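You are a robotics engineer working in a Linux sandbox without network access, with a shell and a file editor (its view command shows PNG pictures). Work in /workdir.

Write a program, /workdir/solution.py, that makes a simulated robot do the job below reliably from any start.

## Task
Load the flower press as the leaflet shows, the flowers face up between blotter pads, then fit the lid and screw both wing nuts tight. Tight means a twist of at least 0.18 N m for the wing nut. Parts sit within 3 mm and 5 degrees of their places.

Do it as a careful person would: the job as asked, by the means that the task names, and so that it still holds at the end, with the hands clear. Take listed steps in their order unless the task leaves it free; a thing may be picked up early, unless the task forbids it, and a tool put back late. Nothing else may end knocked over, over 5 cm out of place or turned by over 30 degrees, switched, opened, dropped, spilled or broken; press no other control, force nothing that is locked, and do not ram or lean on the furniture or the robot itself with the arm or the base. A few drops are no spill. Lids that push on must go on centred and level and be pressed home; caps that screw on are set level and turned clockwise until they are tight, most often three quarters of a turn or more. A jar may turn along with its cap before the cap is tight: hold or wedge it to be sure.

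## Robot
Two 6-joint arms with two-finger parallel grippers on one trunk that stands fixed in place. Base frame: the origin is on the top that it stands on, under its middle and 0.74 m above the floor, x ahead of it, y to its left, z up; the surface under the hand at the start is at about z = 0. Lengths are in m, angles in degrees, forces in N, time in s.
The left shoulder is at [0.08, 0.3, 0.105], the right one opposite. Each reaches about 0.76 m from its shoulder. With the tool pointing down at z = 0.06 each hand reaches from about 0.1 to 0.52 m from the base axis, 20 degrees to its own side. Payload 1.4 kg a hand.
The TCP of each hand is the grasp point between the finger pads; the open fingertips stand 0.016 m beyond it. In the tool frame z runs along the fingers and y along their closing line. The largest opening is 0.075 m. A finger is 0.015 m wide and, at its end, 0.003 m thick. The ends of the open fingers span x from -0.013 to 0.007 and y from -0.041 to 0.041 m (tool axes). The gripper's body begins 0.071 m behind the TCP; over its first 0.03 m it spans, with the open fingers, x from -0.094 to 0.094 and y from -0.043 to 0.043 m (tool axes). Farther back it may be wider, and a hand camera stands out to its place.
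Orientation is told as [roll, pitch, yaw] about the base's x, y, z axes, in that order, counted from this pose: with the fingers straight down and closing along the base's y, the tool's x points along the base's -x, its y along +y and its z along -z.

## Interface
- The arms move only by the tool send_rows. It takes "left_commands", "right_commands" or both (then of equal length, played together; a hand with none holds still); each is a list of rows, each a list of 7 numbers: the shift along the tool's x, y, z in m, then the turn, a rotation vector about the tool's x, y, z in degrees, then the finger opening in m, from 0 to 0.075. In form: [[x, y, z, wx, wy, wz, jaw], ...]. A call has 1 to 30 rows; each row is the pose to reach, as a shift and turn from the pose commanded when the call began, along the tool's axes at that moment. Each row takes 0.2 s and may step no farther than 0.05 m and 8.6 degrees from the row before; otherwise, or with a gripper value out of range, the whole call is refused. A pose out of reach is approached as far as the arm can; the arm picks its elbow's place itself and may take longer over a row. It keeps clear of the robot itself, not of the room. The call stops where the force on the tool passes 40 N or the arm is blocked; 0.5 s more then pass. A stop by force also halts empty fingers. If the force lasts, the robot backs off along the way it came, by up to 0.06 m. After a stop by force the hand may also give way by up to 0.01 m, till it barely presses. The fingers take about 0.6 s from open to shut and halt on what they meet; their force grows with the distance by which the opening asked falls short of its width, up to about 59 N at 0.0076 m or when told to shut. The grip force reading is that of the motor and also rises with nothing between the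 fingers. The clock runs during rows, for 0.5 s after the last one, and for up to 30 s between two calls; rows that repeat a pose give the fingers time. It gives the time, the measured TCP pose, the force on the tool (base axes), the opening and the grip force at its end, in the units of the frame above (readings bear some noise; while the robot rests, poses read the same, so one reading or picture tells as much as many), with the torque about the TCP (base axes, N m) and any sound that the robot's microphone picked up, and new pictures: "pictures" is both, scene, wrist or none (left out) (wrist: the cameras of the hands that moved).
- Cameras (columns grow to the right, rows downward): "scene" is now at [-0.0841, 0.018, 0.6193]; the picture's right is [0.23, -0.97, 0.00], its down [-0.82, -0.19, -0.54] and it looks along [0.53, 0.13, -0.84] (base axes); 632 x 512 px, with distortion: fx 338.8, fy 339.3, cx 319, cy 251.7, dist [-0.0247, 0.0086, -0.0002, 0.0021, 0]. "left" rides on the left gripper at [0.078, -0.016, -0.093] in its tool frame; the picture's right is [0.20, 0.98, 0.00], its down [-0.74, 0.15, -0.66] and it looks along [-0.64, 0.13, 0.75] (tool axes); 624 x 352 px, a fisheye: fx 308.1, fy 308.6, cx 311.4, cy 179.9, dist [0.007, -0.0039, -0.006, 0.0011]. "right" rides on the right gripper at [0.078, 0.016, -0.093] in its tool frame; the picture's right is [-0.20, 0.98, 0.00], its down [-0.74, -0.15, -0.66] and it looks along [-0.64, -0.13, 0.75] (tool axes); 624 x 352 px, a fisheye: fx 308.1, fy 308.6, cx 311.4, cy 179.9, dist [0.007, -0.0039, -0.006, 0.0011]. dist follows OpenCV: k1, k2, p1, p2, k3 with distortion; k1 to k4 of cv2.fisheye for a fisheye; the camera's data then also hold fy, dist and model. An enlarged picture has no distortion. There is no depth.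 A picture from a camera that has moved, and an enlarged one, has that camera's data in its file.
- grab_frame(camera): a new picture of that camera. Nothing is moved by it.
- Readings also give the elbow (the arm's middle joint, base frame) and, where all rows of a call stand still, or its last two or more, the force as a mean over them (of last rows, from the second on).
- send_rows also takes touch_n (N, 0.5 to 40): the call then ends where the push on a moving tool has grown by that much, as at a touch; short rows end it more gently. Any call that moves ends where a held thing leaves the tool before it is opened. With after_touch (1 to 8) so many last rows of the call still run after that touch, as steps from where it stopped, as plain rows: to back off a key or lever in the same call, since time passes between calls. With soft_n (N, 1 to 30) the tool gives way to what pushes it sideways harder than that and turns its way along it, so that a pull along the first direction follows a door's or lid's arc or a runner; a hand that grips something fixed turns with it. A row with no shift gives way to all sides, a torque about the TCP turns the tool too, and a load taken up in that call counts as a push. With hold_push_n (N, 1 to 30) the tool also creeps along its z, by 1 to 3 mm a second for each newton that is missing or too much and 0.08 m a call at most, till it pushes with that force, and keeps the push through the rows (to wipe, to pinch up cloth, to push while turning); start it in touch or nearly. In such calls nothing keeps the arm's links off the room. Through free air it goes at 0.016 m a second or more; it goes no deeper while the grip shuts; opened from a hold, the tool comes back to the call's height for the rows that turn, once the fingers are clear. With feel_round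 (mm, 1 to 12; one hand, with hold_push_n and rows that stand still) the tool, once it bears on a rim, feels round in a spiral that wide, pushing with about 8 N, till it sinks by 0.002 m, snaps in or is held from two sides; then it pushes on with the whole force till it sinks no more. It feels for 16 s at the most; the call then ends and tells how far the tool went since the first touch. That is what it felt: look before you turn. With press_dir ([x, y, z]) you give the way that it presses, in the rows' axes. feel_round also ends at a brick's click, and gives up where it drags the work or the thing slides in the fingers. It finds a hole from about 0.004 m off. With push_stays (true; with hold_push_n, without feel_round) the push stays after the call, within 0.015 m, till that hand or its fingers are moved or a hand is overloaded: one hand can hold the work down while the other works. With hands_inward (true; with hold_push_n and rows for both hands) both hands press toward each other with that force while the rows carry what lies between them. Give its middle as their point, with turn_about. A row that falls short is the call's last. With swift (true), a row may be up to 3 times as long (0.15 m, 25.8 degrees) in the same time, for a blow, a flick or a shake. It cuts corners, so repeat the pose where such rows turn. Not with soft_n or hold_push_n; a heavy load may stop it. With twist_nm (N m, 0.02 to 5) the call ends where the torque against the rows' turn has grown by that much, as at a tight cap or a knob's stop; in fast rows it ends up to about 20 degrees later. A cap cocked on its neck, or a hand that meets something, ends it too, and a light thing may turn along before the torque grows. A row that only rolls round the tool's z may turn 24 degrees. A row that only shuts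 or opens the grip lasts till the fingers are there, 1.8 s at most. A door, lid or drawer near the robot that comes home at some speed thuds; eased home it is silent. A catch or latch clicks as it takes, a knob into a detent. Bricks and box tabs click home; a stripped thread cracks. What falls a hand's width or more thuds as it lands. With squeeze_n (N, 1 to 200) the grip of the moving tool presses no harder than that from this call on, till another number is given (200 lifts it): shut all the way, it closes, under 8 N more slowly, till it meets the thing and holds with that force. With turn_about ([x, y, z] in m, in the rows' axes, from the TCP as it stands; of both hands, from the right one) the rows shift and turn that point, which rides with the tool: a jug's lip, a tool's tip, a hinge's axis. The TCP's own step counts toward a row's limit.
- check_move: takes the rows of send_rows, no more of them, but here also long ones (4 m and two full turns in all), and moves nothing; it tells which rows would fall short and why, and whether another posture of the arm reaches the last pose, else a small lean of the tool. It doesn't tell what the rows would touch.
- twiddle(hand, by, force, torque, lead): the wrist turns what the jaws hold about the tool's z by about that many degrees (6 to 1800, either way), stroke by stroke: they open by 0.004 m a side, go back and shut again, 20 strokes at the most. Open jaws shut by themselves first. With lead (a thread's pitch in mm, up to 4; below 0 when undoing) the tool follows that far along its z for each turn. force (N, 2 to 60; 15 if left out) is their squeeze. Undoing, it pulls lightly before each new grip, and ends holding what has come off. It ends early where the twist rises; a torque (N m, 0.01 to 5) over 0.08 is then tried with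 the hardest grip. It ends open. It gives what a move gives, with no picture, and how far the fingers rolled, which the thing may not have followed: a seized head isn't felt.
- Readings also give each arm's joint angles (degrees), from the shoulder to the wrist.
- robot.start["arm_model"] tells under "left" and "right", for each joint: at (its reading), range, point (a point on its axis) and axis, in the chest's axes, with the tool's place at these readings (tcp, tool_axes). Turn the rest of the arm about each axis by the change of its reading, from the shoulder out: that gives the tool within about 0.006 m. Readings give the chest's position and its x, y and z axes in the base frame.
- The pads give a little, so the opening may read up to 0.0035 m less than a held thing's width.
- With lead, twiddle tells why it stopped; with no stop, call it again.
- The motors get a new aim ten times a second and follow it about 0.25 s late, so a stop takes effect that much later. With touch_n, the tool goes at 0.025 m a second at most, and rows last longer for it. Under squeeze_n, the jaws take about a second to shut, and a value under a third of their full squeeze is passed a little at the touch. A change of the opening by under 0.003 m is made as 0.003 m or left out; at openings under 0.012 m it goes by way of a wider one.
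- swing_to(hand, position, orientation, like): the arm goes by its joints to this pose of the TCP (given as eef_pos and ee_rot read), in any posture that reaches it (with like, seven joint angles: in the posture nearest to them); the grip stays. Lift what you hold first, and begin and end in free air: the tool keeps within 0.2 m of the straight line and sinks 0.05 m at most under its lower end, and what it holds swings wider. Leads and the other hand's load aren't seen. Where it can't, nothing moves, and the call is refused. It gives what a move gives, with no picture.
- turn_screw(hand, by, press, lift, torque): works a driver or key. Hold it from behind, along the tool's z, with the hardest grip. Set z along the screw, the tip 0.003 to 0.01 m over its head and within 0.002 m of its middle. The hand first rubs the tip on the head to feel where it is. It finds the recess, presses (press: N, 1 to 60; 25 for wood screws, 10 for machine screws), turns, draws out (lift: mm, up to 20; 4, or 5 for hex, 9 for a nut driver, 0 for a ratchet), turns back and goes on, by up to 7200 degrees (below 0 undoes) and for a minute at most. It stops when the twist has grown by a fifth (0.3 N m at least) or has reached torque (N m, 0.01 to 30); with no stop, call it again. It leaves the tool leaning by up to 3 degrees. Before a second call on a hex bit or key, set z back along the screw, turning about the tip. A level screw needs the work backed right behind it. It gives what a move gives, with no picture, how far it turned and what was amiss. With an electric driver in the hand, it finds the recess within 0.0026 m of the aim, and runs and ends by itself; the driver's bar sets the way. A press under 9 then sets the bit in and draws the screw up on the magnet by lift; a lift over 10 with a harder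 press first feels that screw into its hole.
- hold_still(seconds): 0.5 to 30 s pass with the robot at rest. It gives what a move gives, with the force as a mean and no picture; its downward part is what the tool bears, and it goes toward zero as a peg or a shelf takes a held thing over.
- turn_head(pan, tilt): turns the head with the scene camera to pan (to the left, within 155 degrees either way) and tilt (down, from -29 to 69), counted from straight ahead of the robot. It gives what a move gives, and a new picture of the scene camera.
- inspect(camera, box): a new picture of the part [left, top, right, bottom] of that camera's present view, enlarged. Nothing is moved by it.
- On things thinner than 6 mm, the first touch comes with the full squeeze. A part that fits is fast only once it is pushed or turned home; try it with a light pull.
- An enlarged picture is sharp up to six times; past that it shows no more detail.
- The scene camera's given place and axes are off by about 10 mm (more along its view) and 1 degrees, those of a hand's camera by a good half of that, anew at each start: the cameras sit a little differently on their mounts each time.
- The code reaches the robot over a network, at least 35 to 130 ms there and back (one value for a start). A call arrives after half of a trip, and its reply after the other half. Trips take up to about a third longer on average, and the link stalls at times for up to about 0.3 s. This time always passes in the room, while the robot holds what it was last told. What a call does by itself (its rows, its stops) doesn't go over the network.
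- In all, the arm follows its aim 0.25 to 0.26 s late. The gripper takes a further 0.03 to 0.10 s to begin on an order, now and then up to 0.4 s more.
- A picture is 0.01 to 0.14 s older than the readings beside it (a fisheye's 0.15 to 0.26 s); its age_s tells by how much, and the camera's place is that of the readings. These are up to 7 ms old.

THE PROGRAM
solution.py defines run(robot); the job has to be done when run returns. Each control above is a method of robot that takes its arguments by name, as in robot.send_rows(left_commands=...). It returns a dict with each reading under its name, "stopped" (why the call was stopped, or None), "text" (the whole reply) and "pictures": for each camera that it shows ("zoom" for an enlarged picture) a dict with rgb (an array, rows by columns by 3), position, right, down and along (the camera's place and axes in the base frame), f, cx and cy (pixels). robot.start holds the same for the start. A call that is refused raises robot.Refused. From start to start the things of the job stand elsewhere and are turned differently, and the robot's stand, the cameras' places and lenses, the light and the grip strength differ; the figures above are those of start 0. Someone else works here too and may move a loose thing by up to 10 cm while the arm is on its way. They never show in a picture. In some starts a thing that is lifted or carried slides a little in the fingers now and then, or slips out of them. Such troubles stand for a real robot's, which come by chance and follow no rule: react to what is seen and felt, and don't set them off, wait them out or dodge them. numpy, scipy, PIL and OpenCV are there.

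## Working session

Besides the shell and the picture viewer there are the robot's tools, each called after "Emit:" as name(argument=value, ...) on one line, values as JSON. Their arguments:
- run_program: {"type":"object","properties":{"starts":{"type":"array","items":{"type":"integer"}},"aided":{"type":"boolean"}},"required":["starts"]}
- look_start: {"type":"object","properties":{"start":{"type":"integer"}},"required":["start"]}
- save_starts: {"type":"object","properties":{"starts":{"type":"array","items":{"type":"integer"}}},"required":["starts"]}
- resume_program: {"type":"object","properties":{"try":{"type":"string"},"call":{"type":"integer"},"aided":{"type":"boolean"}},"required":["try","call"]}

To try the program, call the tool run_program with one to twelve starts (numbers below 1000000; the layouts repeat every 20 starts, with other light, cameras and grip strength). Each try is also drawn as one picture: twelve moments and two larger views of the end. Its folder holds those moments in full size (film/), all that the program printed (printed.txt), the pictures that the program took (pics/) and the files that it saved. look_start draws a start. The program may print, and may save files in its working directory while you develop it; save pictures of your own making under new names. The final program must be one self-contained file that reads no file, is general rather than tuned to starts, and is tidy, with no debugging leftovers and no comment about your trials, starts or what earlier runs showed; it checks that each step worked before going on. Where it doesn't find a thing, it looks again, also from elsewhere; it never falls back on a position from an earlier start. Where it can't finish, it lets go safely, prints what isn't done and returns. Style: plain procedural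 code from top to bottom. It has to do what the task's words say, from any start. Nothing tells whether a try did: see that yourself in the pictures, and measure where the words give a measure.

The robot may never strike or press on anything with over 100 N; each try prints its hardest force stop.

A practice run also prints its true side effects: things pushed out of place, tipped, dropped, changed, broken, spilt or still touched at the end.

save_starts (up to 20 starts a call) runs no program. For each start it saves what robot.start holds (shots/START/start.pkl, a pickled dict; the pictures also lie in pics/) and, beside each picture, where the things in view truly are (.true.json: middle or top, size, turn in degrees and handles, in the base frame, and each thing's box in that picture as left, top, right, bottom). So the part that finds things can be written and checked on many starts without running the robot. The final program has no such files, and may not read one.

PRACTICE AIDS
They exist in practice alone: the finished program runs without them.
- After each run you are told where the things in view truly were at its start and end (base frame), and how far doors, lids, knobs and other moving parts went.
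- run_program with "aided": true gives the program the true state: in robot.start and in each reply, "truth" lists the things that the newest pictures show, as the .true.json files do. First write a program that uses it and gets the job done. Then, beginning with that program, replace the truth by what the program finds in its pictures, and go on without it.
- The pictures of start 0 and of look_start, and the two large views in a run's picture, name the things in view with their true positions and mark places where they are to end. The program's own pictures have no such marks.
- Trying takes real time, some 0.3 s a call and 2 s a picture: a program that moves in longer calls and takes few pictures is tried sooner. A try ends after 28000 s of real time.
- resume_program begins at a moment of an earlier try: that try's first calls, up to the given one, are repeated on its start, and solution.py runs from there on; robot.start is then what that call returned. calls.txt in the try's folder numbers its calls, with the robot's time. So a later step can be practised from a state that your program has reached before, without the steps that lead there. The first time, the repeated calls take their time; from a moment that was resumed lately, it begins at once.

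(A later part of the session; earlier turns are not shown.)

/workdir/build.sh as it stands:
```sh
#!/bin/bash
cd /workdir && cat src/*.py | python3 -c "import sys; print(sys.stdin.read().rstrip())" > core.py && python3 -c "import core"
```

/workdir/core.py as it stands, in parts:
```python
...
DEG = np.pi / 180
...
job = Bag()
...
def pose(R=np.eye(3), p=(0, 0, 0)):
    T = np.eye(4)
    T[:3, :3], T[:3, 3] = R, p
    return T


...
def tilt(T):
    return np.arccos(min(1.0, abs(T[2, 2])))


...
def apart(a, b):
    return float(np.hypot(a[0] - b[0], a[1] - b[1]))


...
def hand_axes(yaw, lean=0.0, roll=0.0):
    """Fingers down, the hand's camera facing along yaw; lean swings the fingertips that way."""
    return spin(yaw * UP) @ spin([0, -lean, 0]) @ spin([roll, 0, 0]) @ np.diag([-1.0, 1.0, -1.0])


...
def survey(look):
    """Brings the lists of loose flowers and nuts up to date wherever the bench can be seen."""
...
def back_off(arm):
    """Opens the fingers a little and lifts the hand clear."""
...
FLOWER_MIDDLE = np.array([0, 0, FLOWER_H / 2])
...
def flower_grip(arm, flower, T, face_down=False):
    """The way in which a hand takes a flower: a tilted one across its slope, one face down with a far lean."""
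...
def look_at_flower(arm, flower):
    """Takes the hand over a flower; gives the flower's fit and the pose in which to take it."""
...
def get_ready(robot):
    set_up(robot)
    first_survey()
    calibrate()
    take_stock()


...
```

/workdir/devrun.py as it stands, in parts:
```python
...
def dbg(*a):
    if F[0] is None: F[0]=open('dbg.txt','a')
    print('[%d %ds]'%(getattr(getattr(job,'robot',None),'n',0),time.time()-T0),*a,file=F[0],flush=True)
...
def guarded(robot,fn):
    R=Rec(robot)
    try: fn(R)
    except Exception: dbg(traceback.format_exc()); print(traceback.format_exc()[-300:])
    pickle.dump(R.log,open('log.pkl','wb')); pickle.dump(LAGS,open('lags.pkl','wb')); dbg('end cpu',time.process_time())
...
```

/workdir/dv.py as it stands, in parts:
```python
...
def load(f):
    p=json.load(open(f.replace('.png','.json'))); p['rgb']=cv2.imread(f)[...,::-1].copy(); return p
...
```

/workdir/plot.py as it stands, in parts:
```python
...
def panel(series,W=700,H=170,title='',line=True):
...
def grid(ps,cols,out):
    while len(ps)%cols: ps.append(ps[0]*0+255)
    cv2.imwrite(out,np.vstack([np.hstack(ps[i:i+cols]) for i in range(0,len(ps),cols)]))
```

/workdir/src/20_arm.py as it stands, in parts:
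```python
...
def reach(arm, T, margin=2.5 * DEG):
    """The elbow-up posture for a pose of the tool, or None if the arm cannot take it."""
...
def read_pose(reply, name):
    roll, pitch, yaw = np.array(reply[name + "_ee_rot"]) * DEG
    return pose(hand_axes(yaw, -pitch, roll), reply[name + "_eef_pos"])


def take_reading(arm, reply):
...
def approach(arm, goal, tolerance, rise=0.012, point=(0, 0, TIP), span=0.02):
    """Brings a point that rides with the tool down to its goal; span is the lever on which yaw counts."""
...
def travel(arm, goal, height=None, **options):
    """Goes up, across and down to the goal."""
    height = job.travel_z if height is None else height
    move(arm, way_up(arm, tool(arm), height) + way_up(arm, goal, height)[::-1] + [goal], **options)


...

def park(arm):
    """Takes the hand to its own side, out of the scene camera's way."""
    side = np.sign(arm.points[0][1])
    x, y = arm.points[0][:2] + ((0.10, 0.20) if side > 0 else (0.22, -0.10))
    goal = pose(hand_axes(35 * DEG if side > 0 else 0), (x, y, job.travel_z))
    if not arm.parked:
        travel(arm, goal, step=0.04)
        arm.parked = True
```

```bash
cd /workdir && cat > tmp/pp.py <<'E'
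import pickle,numpy as np,sys
for s in sys.argv[2:]:
    D=pickle.load(open('runs/%s_start%s/pinch.pkl'%(sys.argv[1],s),'rb'))
    for c in ('yellow','purple','pink'):
        S=[(k,np.array(q)) for k,cc,q in D if cc==c]
        if not S: continue
        A=np.array([q for k,q in S]); w=A[:,-1,1]*1000; o=np.argsort(w)
        print(s,c[:4],S[0][0],'med %.1f/%.1f'%(np.median(w),np.median(A[:,-1,2])),'long',(A[:,0,0]>2.35).sum(),'low:',' | '.join('%.1fs %.1f/%.1f %.1f/%.1f'%(A[i,0,0],A[i,0,1]*1000,A[i,0,2],w[i],A[i,-1,2]) for i in o[:3]))
E
python3 tmp/pp.py 031 3 8 10 13 14 15
```

```text
3 yell 3.5 med 25.5/3.7 long 30 low: 4.1s 0.0/16.4 0.0/16.5 | 4.0s 0.0/7.0 0.0/7.4 | 4.0s 0.0/1.8 0.0/1.9
3 purp 2.5 med 31.8/3.2 long 0 low: 2.2s 31.5/9.9 30.4/4.4 | 2.0s 33.9/7.1 30.8/4.7 | 2.3s 31.1/7.8 30.8/3.8
3 pink 3 med 30.1/4.5 long 1 low: 2.0s 32.5/2.3 29.4/5.6 | 2.0s 32.5/1.7 29.4/5.3 | 2.1s 32.5/2.2 29.4/5.3
8 yell 3 med 30.1/3.2 long 1 low: 2.2s 31.8/2.0 27.3/6.3 | 2.2s 30.4/12.7 28.6/3.7 | 2.3s 29.7/8.9 28.6/4.2
8 purp 3.5 med 29.7/4.1 long 1 low: 2.2s 31.0/11.3 29.1/5.0 | 2.2s 31.0/11.0 29.1/4.5 | 2.3s 29.9/7.4 29.1/4.7
8 pink 2.5 med 31.4/2.5 long 1 low: 2.8s 29.4/6.1 29.3/4.7 | 2.0s 33.0/1.7 29.6/3.6 | 2.2s 31.4/11.6 29.8/4.2
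10 yell 2.5 med 26.3/4.0 long 44 low: 2.9s 25.5/7.4 23.8/6.7 | 3.0s 25.2/0.0 24.6/5.6 | 2.6s 27.7/1.5 24.6/5.7
10 purp 3 med 28.6/4.2 long 4 low: 2.6s 29.4/7.8 27.4/5.1 | 2.1s 30.5/13.5 28.6/3.9 | 2.1s 29.4/8.2 28.6/4.9
10 pink 3.5 med 26.3/4.4 long 31 low: 2.6s 26.3/16.3 22.1/20.2 | 3.1s 23.0/18.2 23.5/6.5 | 3.1s 23.2/8.7 23.5/6.1
13 yell 3.5 med 30.1/4.2 long 2 low: 2.0s 32.5/1.7 29.3/4.8 | 2.0s 32.5/1.7 29.3/5.5 | 2.4s 30.7/11.9 29.3/4.9
13 purp 2.5 med 31.7/3.0 long 2 low: 2.9s 30.2/5.0 30.2/4.7 | 2.0s 33.9/1.5 30.2/5.0 | 2.0s 31.7/4.1 31.4/3.4
13 pink 3 med 31.4/2.9 long 2 low: 2.0s 33.0/1.6 29.6/4.6 | 2.0s 33.0/2.0 29.6/4.8 | 2.2s 31.7/9.4 29.6/4.4
14 yell 3 med 29.3/4.0 long 6 low: 2.4s 32.1/10.7 26.9/16.2 | 3.0s 28.1/6.9 28.3/5.8 | 2.2s 29.4/8.2 28.8/5.0
14 purp 3.5 med 26.2/4.9 long 48 low: 2.6s 27.9/1.8 25.2/4.9 | 2.6s 28.1/2.1 25.4/6.0 | 3.3s 25.0/1.6 25.6/6.2
14 pink 2.5 med 31.7/3.7 long 1 low: 2.0s 33.6/12.7 30.9/4.8 | 2.0s 32.1/6.5 31.5/4.2 | 2.0s 32.5/9.5 31.5/4.7
15 yell 3.5 med 31.2/3.3 long 2 low: 2.0s 33.0/2.3 29.6/4.7 | 2.3s 30.9/11.0 29.6/4.9 | 2.4s 30.9/11.8 29.6/5.1
15 purp 2.5 med 26.4/3.2 long 41 low: 2.6s 26.5/0.9 21.6/2.5 | 2.6s 27.6/2.0 22.4/4.7 | 3.2s 23.4/8.7 22.9/6.4
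15 pink 3 med 0.7/4.8 long 46 low: 4.4s 0.0/25.7 0.0/25.7 | 4.0s 0.0/15.0 0.0/15.5 | 4.2s 0.0/3.4 0.0/3.4
```

View /workdir/runs/031_start8/film.png

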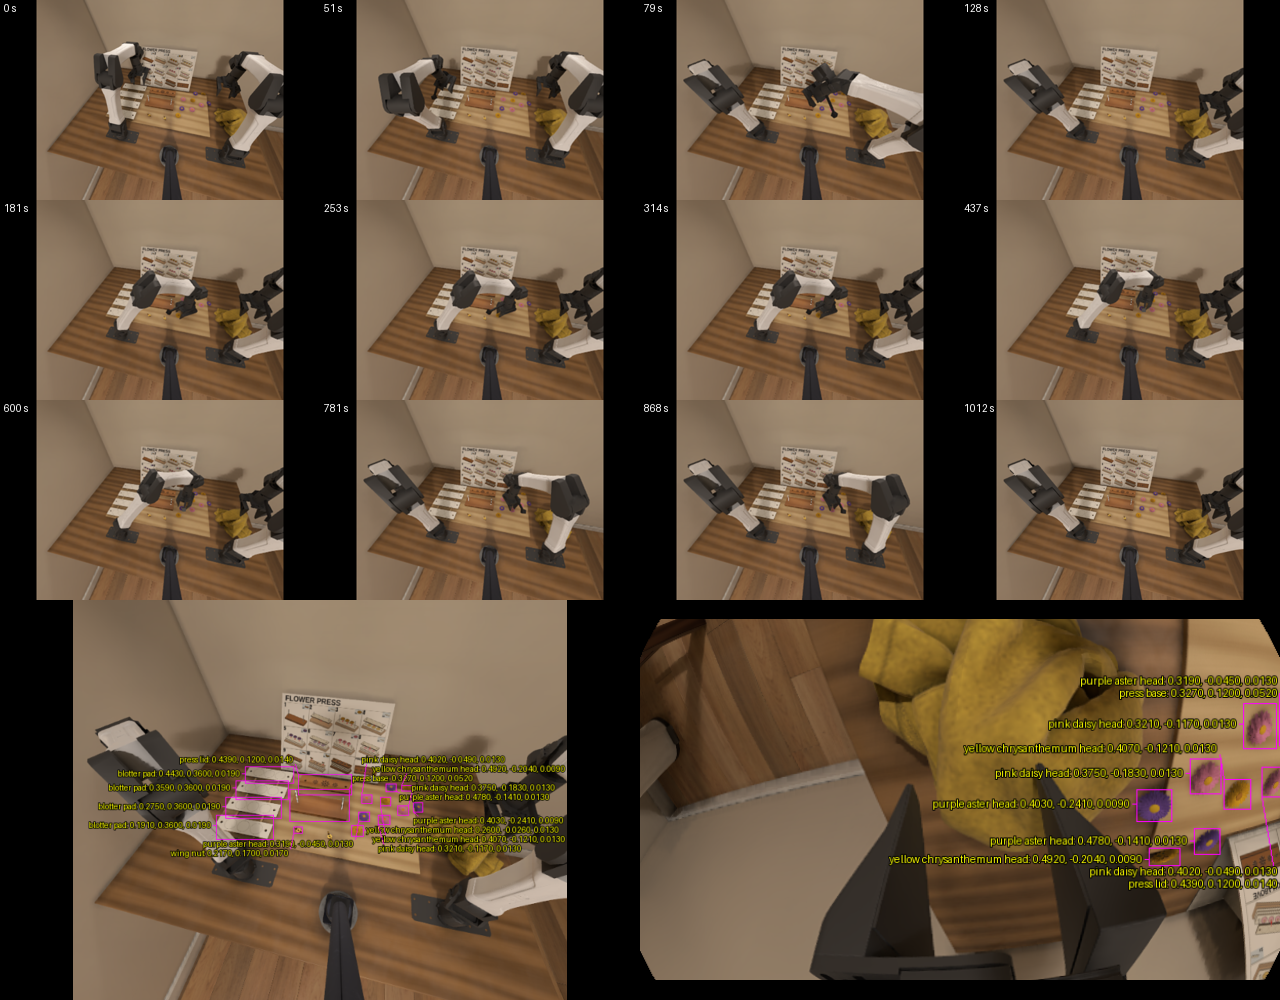

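```bash
cd /workdir; cat > tmp/pp.py <<'E'
import sys; sys.path.insert(0,'/workdir')
import pickle,numpy as np
from plot import *
ps=[]
for s in sys.argv[2:]:
    D=pickle.load(open('runs/%s_start%s/pinch.pkl'%(sys.argv[1],s),'rb'))
    for c in ('yellow','purple','pink'):
        S=[(k,np.array(q)) for k,cc,q in D if cc==c]
        if not S: continue
        A=np.array([q for k,q in S]); 
        ps.append(panel([np.maximum(A[:,0,1]*1000,22),np.maximum(A[:,-1,1]*1000,22),A[:,-1,2].clip(0,8)+18,np.where(A[:,0,0]>2.45,35.,np.nan)],W=520,H=200,title='%s %s %s'%(s,c,S[0][0])))
grid(ps,3,'tmp/a.png')
E
python3 tmp/pp.py 031 3 8 10 13 14 15
```

```text
(no output)
```

View /workdir/tmp/a.png

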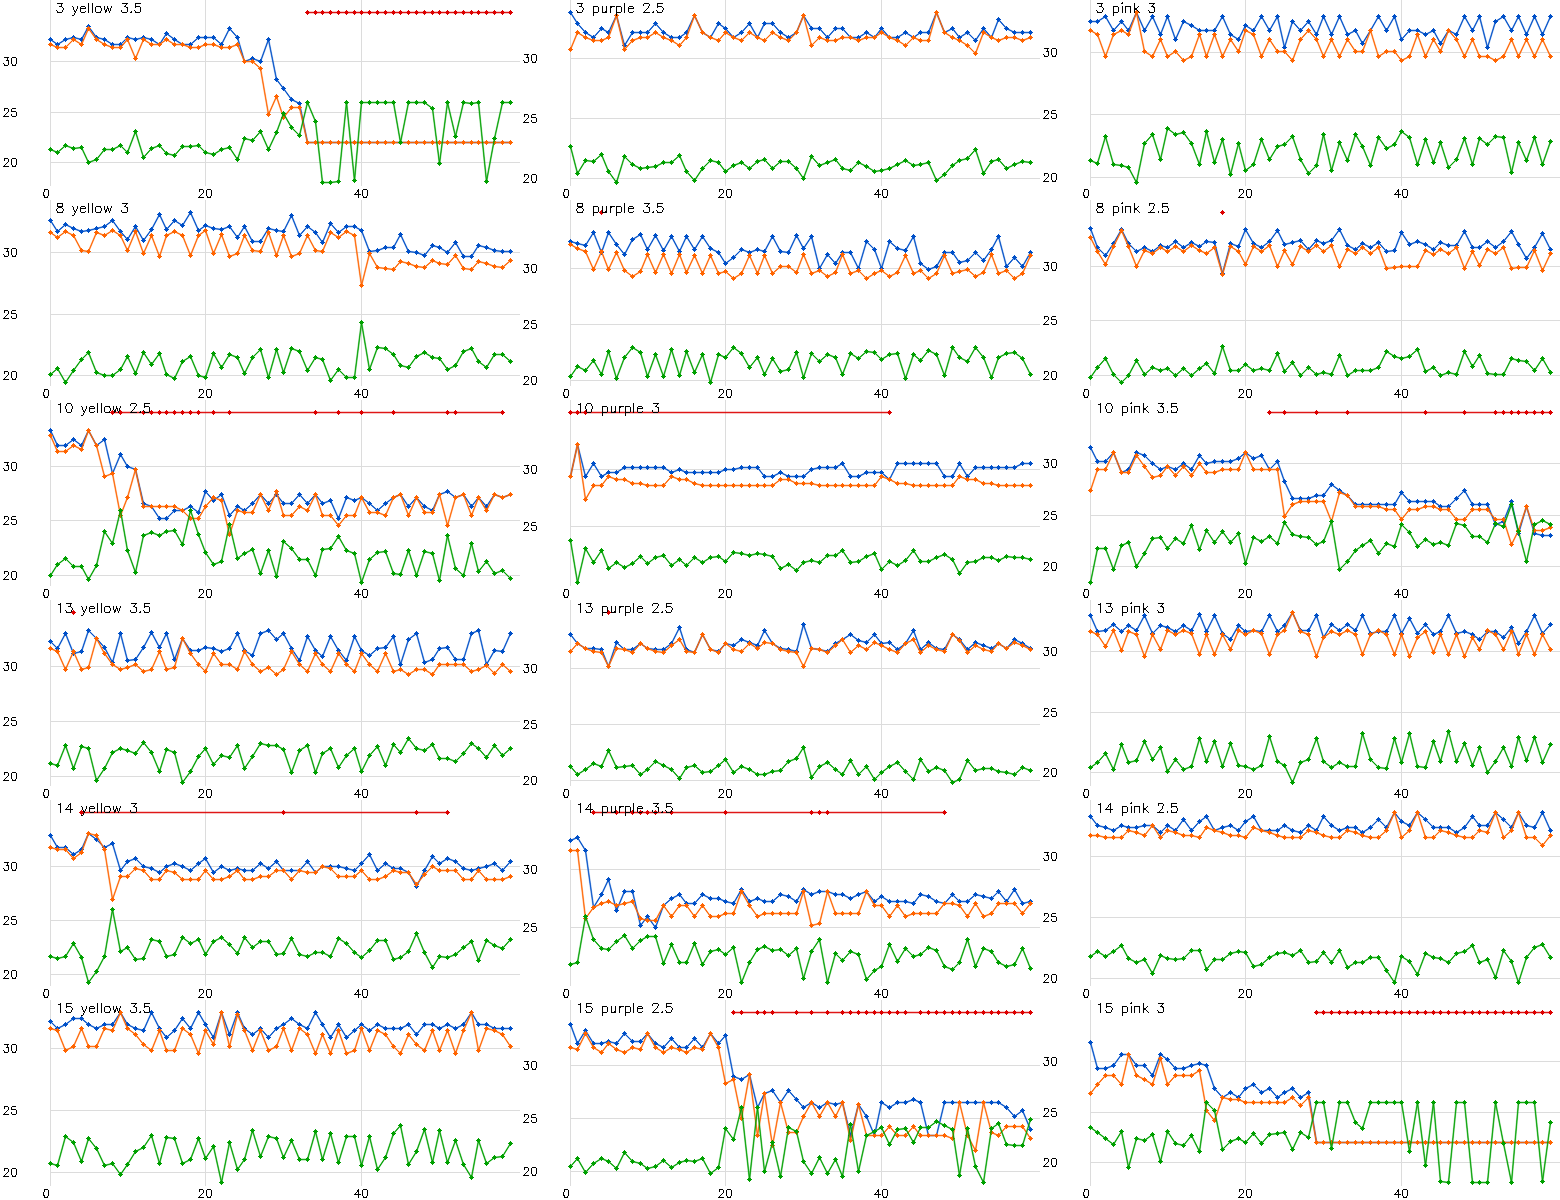

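```bash
cd /workdir; grep -n "squeeze\|steps" runs/026_start0/solution.py | cut -c1-220; python3 - <<'E'
import cv2,numpy as np,glob
ims=[]
for s in range(20):
    f=glob.glob('/workdir/shots/%d/**/*scene*.png'%s,recursive=True)[0]
    im=cv2.imread(f)[60:420,360:632]; im=cv2.resize(im,None,fx=0.6,fy=0.6,interpolation=cv2.INTER_AREA); cv2.putText(im,str(s),(3,15),0,.5,(255,255,255),1); ims.append(im)
cv2.imwrite('/workdir/tmp/a.png',np.vstack([np.hstack(ims[i:i+10]) for i in (0,10)]))
E
```

```text
11:    for s in (1,2,3,5,7,9): dbg(s,one(a,0.054,squeeze_n=200),one(a,0.03,squeeze_n=s))
12:    one(a,0.054,squeeze_n=200)
13:    for place,mode in (((.218,-.026),'steps'),((.335,-.025),0.026),((.322,-.117),0.023),((.418,-.074),3),((.385,-.174),1),((.478,-.151),2)):
22:            if mode=='steps':
24:                    dbg('  ',[one(arm,o,squeeze_n=3) for o in (0.0416,0.0384,0.0352,0.032)],still(arm),one(arm,0.054,2))
26:                dbg('  ',[one(arm,float(round(o,4)),squeeze_n=30) for o in np.arange(mode,0.043,0.0032)[::-1]],still(arm),still(arm),one(arm,0.054,2))
29:                    dbg('  ',one(arm,0.0,squeeze_n=mode),still(arm),still(arm),one(arm,0.054,2))
```

View /workdir/tmp/a.png

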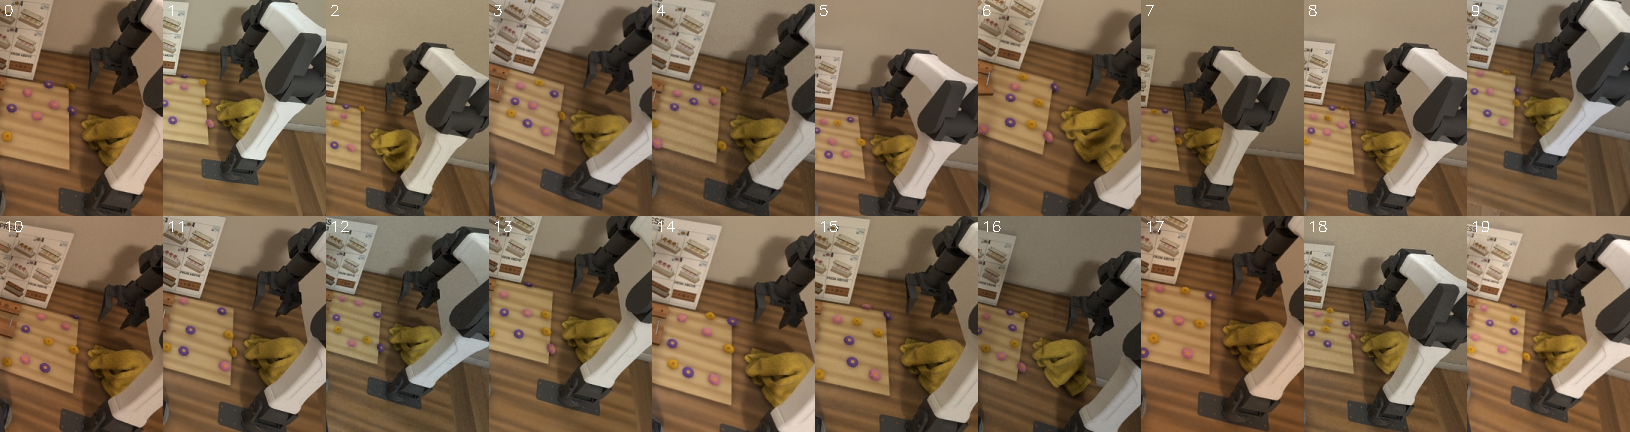

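```bash
cd /workdir && python3 - <<'E'
import re
p='src/20_arm.py'; s=open(p).read()
old=s[s.index('def park(arm):'):]
new='''def park(arm):
    """Takes the hand to its own side, out of the scene camera's way and above what lies there."""
    foot = arm.points[0] * [1, 1, 0]
    goal = (pose(hand_axes(35 * DEG), foot + (0.10, 0.20, job.travel_z)) if arm is job.left
            else pose(hand_axes(-15 * DEG, 15 * DEG), foot + (0.30, -0.09, 0.19)))
    if not arm.parked:
        travel(arm, goal, step=0.04)
        arm.parked = True


'''
open(p,'w').write(s.replace(old,new))
E
./build.sh && python3 - <<'E'
import sys; sys.path.insert(0,'/workdir')
from devrun import *
for s in (0,6,7):
    n,st=pickle.load(open('runs/029_start%d/ck_cal.pkl'%s,'rb')); vars(job).update(st); arm=job.right
    T=pose(hand_axes(-15*DEG,15*DEG),arm.points[0]*[1,1,0]+(0.30,-0.09,0.19)); q=reach(arm,T,8*DEG); print(T[:3,3],None if q is None else (q/DEG).round(0))
print(arm.limits/DEG)
E
cat > solution.py <<'E'
import sys; sys.path.insert(0,'/workdir')
from devrun import *
PROT=[(0.0335,200),(0.032,200),(0.033,9)]
def main(R):
    core.get_ready(R)
    data=[]; rng=np.random.default_rng(1); survey(scene_view)
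    F=sorted((t for t in job.things if t.kind!='nut'),key=lambda t:apart(t.p,(0.3,-0.08)))[:6]
    for k,f in enumerate(F):
        jaw,sq=PROT[k%len(PROT)]
        try:
            g=[flower_grip(arm,f,pose(p=f.p-FLOWER_MIDDLE)) for arm in job.arms]
            arm=min(filter(None,g),key=lambda g:g.cost).arm; a=arm.name
            park(job.right if arm is job.left else job.left)
            fit,grip=look_at_flower(arm,f); approach(arm,grip,0.0014,0.014)
            dbg('FLOWER',f.kind,f.p,jaw,sq,a,'tilt %.0f'%(tilt(fit.T)/DEG)); out=[]
            for rep in range(22):
                t0=job.robot.last['time']; seq=[]
                seq.append(job.robot.send_rows(**{a+'_commands':[[0.]*6+[jaw]]*2},squeeze_n=sq))
                seq.append(job.robot.send_rows(**{a+'_commands':[[0,0,-0.002,0,0,0,jaw]]*4+[[0.]*6+[jaw]]*2}))
                if seq[-1]['stopped']: seq.append(job.robot.send_rows(**{a+'_commands':[[0.]*6+[jaw]]*4}))
                out.append([(round(r['time']-t0,2),r[a+'_width'],r[a+'_grasp_force'],bool(r['stopped'])) for r in seq])
                take_reading(arm,job.robot.send_rows(**{a+'_commands':[[0.]*6+[0.054]]}))
            data.append((f.kind,f.p,jaw,sq,out)); arm.in_step=False; arm.command=read_pose(arm.reply,a)
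            back_off(arm)
        except (Mishap,Trouble) as e: dbg('FAIL',e); [back_off(x) for x in job.arms]
    for arm in job.arms: park(arm)
    pickle.dump(data,open('pinch.pkl','wb'))
def run(robot): guarded(robot,main)
E
```

```text
[ 0.3685 -0.3872  0.19  ] [-17.   8.  80.  78.  89.  -2.]
[ 0.3634 -0.3901  0.19  ] [-16.   8.  81.  77.  90.  -1.]
[ 0.3677 -0.3919  0.19  ] [-17.   7.  82.  76.  90.  -2.]
[[-148.  173.]
 [ -88.  118.]
 [   2.  175.]
 [ -88.   88.]
 [   2.  178.]
 [-118.  118.]]
```

Emit:
run_program(starts=[10,15])

```text
start 10: the program ran to its end; ended at 852 s after 479 calls; force stops 0; side effects: press chrysanthemum1 broken; press chrysanthemum2 broken; press aster1 broken; press daisy2 broken; picture: runs/032_start10/film.png
truly, at the start (base frame, m): press base middle [0.327, 0.12, 0.052], turned -90.0 degrees; blotter pad middle [0.191, 0.36, 0.019], turned -90.0 degrees; yellow chrysanthemum head middle [0.184, 0.008, 0.013], turned 10.0 degrees; yellow chrysanthemum head middle [0.319, -0.218, 0.013], turned -19.0 degrees; yellow chrysanthemum head middle [0.322, -0.122, 0.013], turned -89.0 degrees; blotter pad middle [0.275, 0.36, 0.019], turned -90.0 degrees; purple aster head middle [0.209, -0.126, 0.013], turned -105.0 degrees; purple aster head middle [0.351, -0.026, 0.013], turned 96.0 degrees; purple aster head middle [0.487, -0.215, 0.011], turned -129.0 degrees; blotter pad middle [0.359, 0.36, 0.019], turned -90.0 degrees; pink daisy head middle [0.418, -0.178, 0.013], turned 129.0 degrees; pink daisy head middle [0.216, -0.052, 0.013], turned 103.0 degrees; pink daisy head middle [0.434, -0.076, 0.013], turned -77.0 degrees; blotter pad middle [0.443, 0.36, 0.019], turned -90.0 degrees; press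 lid middle [0.439, 0.12, 0.014], turned -90.0 degrees; wing nut middle [0.217, 0.17, 0.017], turned -110.0 degrees
truly, at the end (base frame, m): press base middle [0.327, 0.12, 0.052], turned -90.0 degrees; blotter pad middle [0.191, 0.36, 0.019], turned -90.0 degrees; yellow chrysanthemum head middle [0.184, 0.008, 0.013], turned 10.0 degrees; yellow chrysanthemum head middle [0.317, -0.218, 0.013], turned -27.0 degrees; yellow chrysanthemum head middle [0.318, -0.124, 0.013], turned -100.0 degrees; blotter pad middle [0.275, 0.36, 0.019], turned -90.0 degrees; purple aster head middle [0.21, -0.127, 0.013], turned -109.0 degrees; purple aster head middle [0.35, -0.027, 0.013], turned 102.0 degrees; purple aster head middle [0.487, -0.215, 0.011], turned -129.0 degrees; blotter pad middle [0.359, 0.36, 0.019], turned -90.0 degrees; pink daisy head middle [0.418, -0.178, 0.013], turned 129.0 degrees; pink daisy head middle [0.217, -0.052, 0.013], turned 105.0 degrees; pink daisy head middle [0.434, -0.077, 0.013], turned -74.0 degrees; blotter pad middle [0.443, 0.36, 0.019], turned -90.0 degrees; press lid middle [0.439, 0.12, 0.014], turned -90.0 degrees; wing nut middle [0.217, 0.17, 0.017], turned -110.0 degrees

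start 15: the program ran to its end; ended at 712 s after 412 calls; force stops 0; side effects: press chrysanthemum1 broken; press aster0 broken; press daisy2 broken; picture: runs/032_start15/film.png
truly, at the start (base frame, m): press base middle [0.327, 0.12, 0.052], turned -90.0 degrees; blotter pad middle [0.191, 0.36, 0.019], turned -90.0 degrees; yellow chrysanthemum head middle [0.171, -0.012, 0.013], turned -117.0 degrees; yellow chrysanthemum head middle [0.372, -0.198, 0.013], turned -67.0 degrees; yellow chrysanthemum head middle [0.407, -0.121, 0.013], turned -86.0 degrees; blotter pad middle [0.275, 0.36, 0.019], turned -90.0 degrees; purple aster head middle [0.237, -0.113, 0.013], turned -39.0 degrees; purple aster head middle [0.318, -0.098, 0.013], turned 44.0 degrees; purple aster head middle [0.464, -0.235, 0.011], turned 26.0 degrees; blotter pad middle [0.359, 0.36, 0.019], turned -90.0 degrees; pink daisy head middle [0.207, -0.184, 0.013], turned 26.0 degrees; pink daisy head middle [0.492, -0.157, 0.009], turned 26.0 degrees; pink daisy head middle [0.402, -0.049, 0.013], turned -164.0 degrees; blotter pad middle [0.443, 0.36, 0.019], turned -90.0 degrees; press lid middle [0.439, 0.12, 0.014], turned -90.0 degrees; wing nut middle [0.202, 0.179, 0.017], turned -12.0 degrees
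truly, at the end (base frame, m): press base middle [0.327, 0.12, 0.052], turned -90.0 degrees; blotter pad middle [0.191, 0.36, 0.019], turned -90.0 degrees; yellow chrysanthemum head middle [0.171, -0.012, 0.013], turned -117.0 degrees; yellow chrysanthemum head middle [0.372, -0.197, 0.013], turned -58.0 degrees; yellow chrysanthemum head middle [0.408, -0.12, 0.013], turned -82.0 degrees; blotter pad middle [0.275, 0.36, 0.019], turned -90.0 degrees; purple aster head middle [0.237, -0.113, 0.013], turned -37.0 degrees; purple aster head middle [0.321, -0.098, 0.013], turned 58.0 degrees; purple aster head middle [0.464, -0.236, 0.01], turned 26.0 degrees; blotter pad middle [0.359, 0.36, 0.019], turned -90.0 degrees; pink daisy head middle [0.26, -0.189, 0.013], turned 24.0 degrees; pink daisy head middle [0.492, -0.157, 0.009], turned 26.0 degrees; pink daisy head middle [0.402, -0.048, 0.013], turned -159.0 degrees; blotter pad middle [0.443, 0.36, 0.019], turned -90.0 degrees; press lid middle [0.439, 0.12, 0.014], turned -90.0 degrees; wing nut middle [0.202, 0.179, 0.017], turned -12.0 degrees
```

```bash
cd /workdir; cat > tmp/pp.py <<'E'
import sys,pickle,numpy as np
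for s in sys.argv[2:]:
    for kind,p,jaw,sq,out in pickle.load(open('runs/%s_start%s/pinch.pkl'%(sys.argv[1],s),'rb')):
        print(s,kind[:3],p[:2].round(2),jaw,sq,' '.join('/'.join('%.0f%s'%(w*1000,'!'*st) for t,w,f,st in q)+'(%.0f)'%q[-1][2] for q in out[:13]))
E
python3 tmp/pp.py 032 10 15; grep FAIL runs/032*/dbg.txt
```

```text
10 yel [ 0.33 -0.12] 0.0335 200 32!/32(3) 32!/32(3) 34!/34(2) 32!/32(4) 33!/33(1) 34/34(2) 33!/33(2) 32!/32(3) 33!/33(0) 33/33(1) 34/34(0) 34/34(1) 34/34(0)
10 pur [ 0.36 -0.03] 0.032 200 32/32(3) 32!/32(3) 31!/31(5) 31!/31(4) 31!/31(4) 32!/32(0) 32/32(1) 32/32(1) 32/32(0) 32/32(1) 32/32(1) 32/32(0) 32/32(0)
10 pin [ 0.22 -0.05] 0.033 9 31!/32(4) 32!/32(4) 32!/32(4) 33!/33(3) 33!/33(3) 33!/33(3) 32!/32(4) 32!/32(4) 33!/33(2) 33!/33(3) 33!/33(3) 33!/33(2) 33/33(2)
10 pur [ 0.21 -0.13] 0.0335 200 33!/33(2) 34!/34(2) 34/34(1) 32!/32(3) 34/34(2) 33!/33(3) 32!/32(3) 34/34(2) 33!/33(2) 34!/34(2) 31!/34(2) 34/34(2) 32!/32(2)
10 pin [ 0.44 -0.08] 0.032 200 32/32(3) 31!/31(4) 32/32(3) 32!/32(4) 32/32(3) 31!/31(4) 31!/31(4) 32/32(3) 32!/32(0) 32/32(0) 32/32(1) 32/32(0) 32/32(0)
10 yel [ 0.33 -0.21] 0.033 9 33!/33(3) 33/33(2) 32!/32(3) 33/33(2) 31!/31(4) 32!/32(2) 31!/31(4) 33!/33(0) 32/32(1) 32/32(0) 32/32(1) 33/33(1) 32/32(1)
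15 pur [ 0.32 -0.1 ] 0.0335 200 32!/32(3) 34!/34(2) 32!/32(4) 32!/32(3) 33!/33(2) 32!/32(3) 34!/34(1) 32!/32(3) 33!/33(2) 32!/32(3) 34!/34(2) 33!/33(3) 32!/32(2)
15 pur [ 0.24 -0.12] 0.032 200 30!/30(5) 30!/30(5) 31!/31(5) 30!/32(3) 32!/32(3) 30!/30(5) 30!/30(5) 30!/32(3) 31!/31(3) 30!/32(3) 31!/31(4) 30!/32(0) 32/32(1)
15 pin [ 0.4  -0.05] 0.033 9 33!/33(2) 33!/33(2) 33!/33(3) 32!/32(3) 32!/32(2) 32!/32(3) 32!/32(3) 32!/32(3) 32!/32(3) 33!/33(2) 32!/32(3) 32!/32(4) 32!/32(3)
15 yel [ 0.41 -0.13] 0.0335 200 32!/32(3) 32!/32(3) 34!/34(2) 32!/32(3) 32!/33(3) 32!/32(3) 32!/32(3) 34!/34(2) 32!/32(3) 34!/34(2) 33!/33(3) 32!/32(3) 32!/32(2)
15 yel [ 0.37 -0.2 ] 0.032 200 31!/31(5) 31!/31(5) 30!/30(6) 30!/30(6) 30!/31(4) 30!/32(4) 32!/32(3) 30!/30(7) 30!/30(5) 32!/32(3) 31!/31(5) 32/32(0) 33/32(0)
runs/032_start15/dbg.txt:[410 654s] FAIL the flower is no longer where it was
```

```bash
cd /workdir; cat > solution.py <<'E'
import sys; sys.path.insert(0,'/workdir')
from devrun import *
PROT=[2.5,3]
def main(R):
    core.get_ready(R)
    data=[]; survey(scene_view)
    F=sorted((t for t in job.things if t.kind!='nut'),key=lambda t:apart(t.p,(0.3,-0.08)))[:6]
    for k,f in enumerate(F):
        sq=PROT[k%len(PROT)]; jaw=0.0
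        try:
            g=[flower_grip(arm,f,pose(p=f.p-FLOWER_MIDDLE)) for arm in job.arms]
            arm=min(filter(None,g),key=lambda g:g.cost).arm; a=arm.name
            park(job.right if arm is job.left else job.left)
            fit,grip=look_at_flower(arm,f); approach(arm,grip,0.0014,0.014)
            dbg('FLOWER',f.kind,f.p,jaw,sq,a,'tilt %.0f'%(tilt(fit.T)/DEG)); out=[]
            for rep in range(26):
                t0=job.robot.last['time']; seq=[]
                seq.append(job.robot.send_rows(**{a+'_commands':[[0.]*6+[jaw]]*10},squeeze_n=sq))
                time.sleep(0.5)
                seq.append(job.robot.send_rows(**{a+'_commands':[[0,0,-0.001,0,0,0,jaw]]*2+[[0.]*6+[jaw]]}))
                out.append([(round(r['time']-t0,2),r[a+'_width'],r[a+'_grasp_force'],bool(r['stopped'])) for r in seq])
                take_reading(arm,job.robot.send_rows(**{a+'_commands':[[0.]*6+[0.054]]}))
            data.append((f.kind,f.p,jaw,sq,out)); arm.in_step=False; arm.command=read_pose(arm.reply,a)
            back_off(arm)
        except (Mishap,Trouble) as e: dbg('FAIL',e); [back_off(x) for x in job.arms]
    for arm in job.arms: park(arm)
    pickle.dump(data,open('pinch.pkl','wb'))
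def run(robot): guarded(robot,main)
E
cat > tmp/pp.py <<'E'
import sys; sys.path.insert(0,'/workdir')
import pickle,numpy as np
from plot import *
ps=[]
for s in sys.argv[2:]:
    for kind,p,jaw,sq,out in pickle.load(open('runs/%s_start%s/pinch.pkl'%(sys.argv[1],s),'rb')):
        A=np.array(out,float)
        ps.append(panel([np.maximum(A[:,0,1]*1000,22),np.maximum(A[:,-1,1]*1000,22),A[:,0,2].clip(0,8)+18,([0,0],[18,35])],W=260,H=170,title='%s %s %s %s'%(s,kind[:3],sq,p[:2].round(2))))
grid(ps,6,'tmp/a.png')
E
```

```text
(no output)
```

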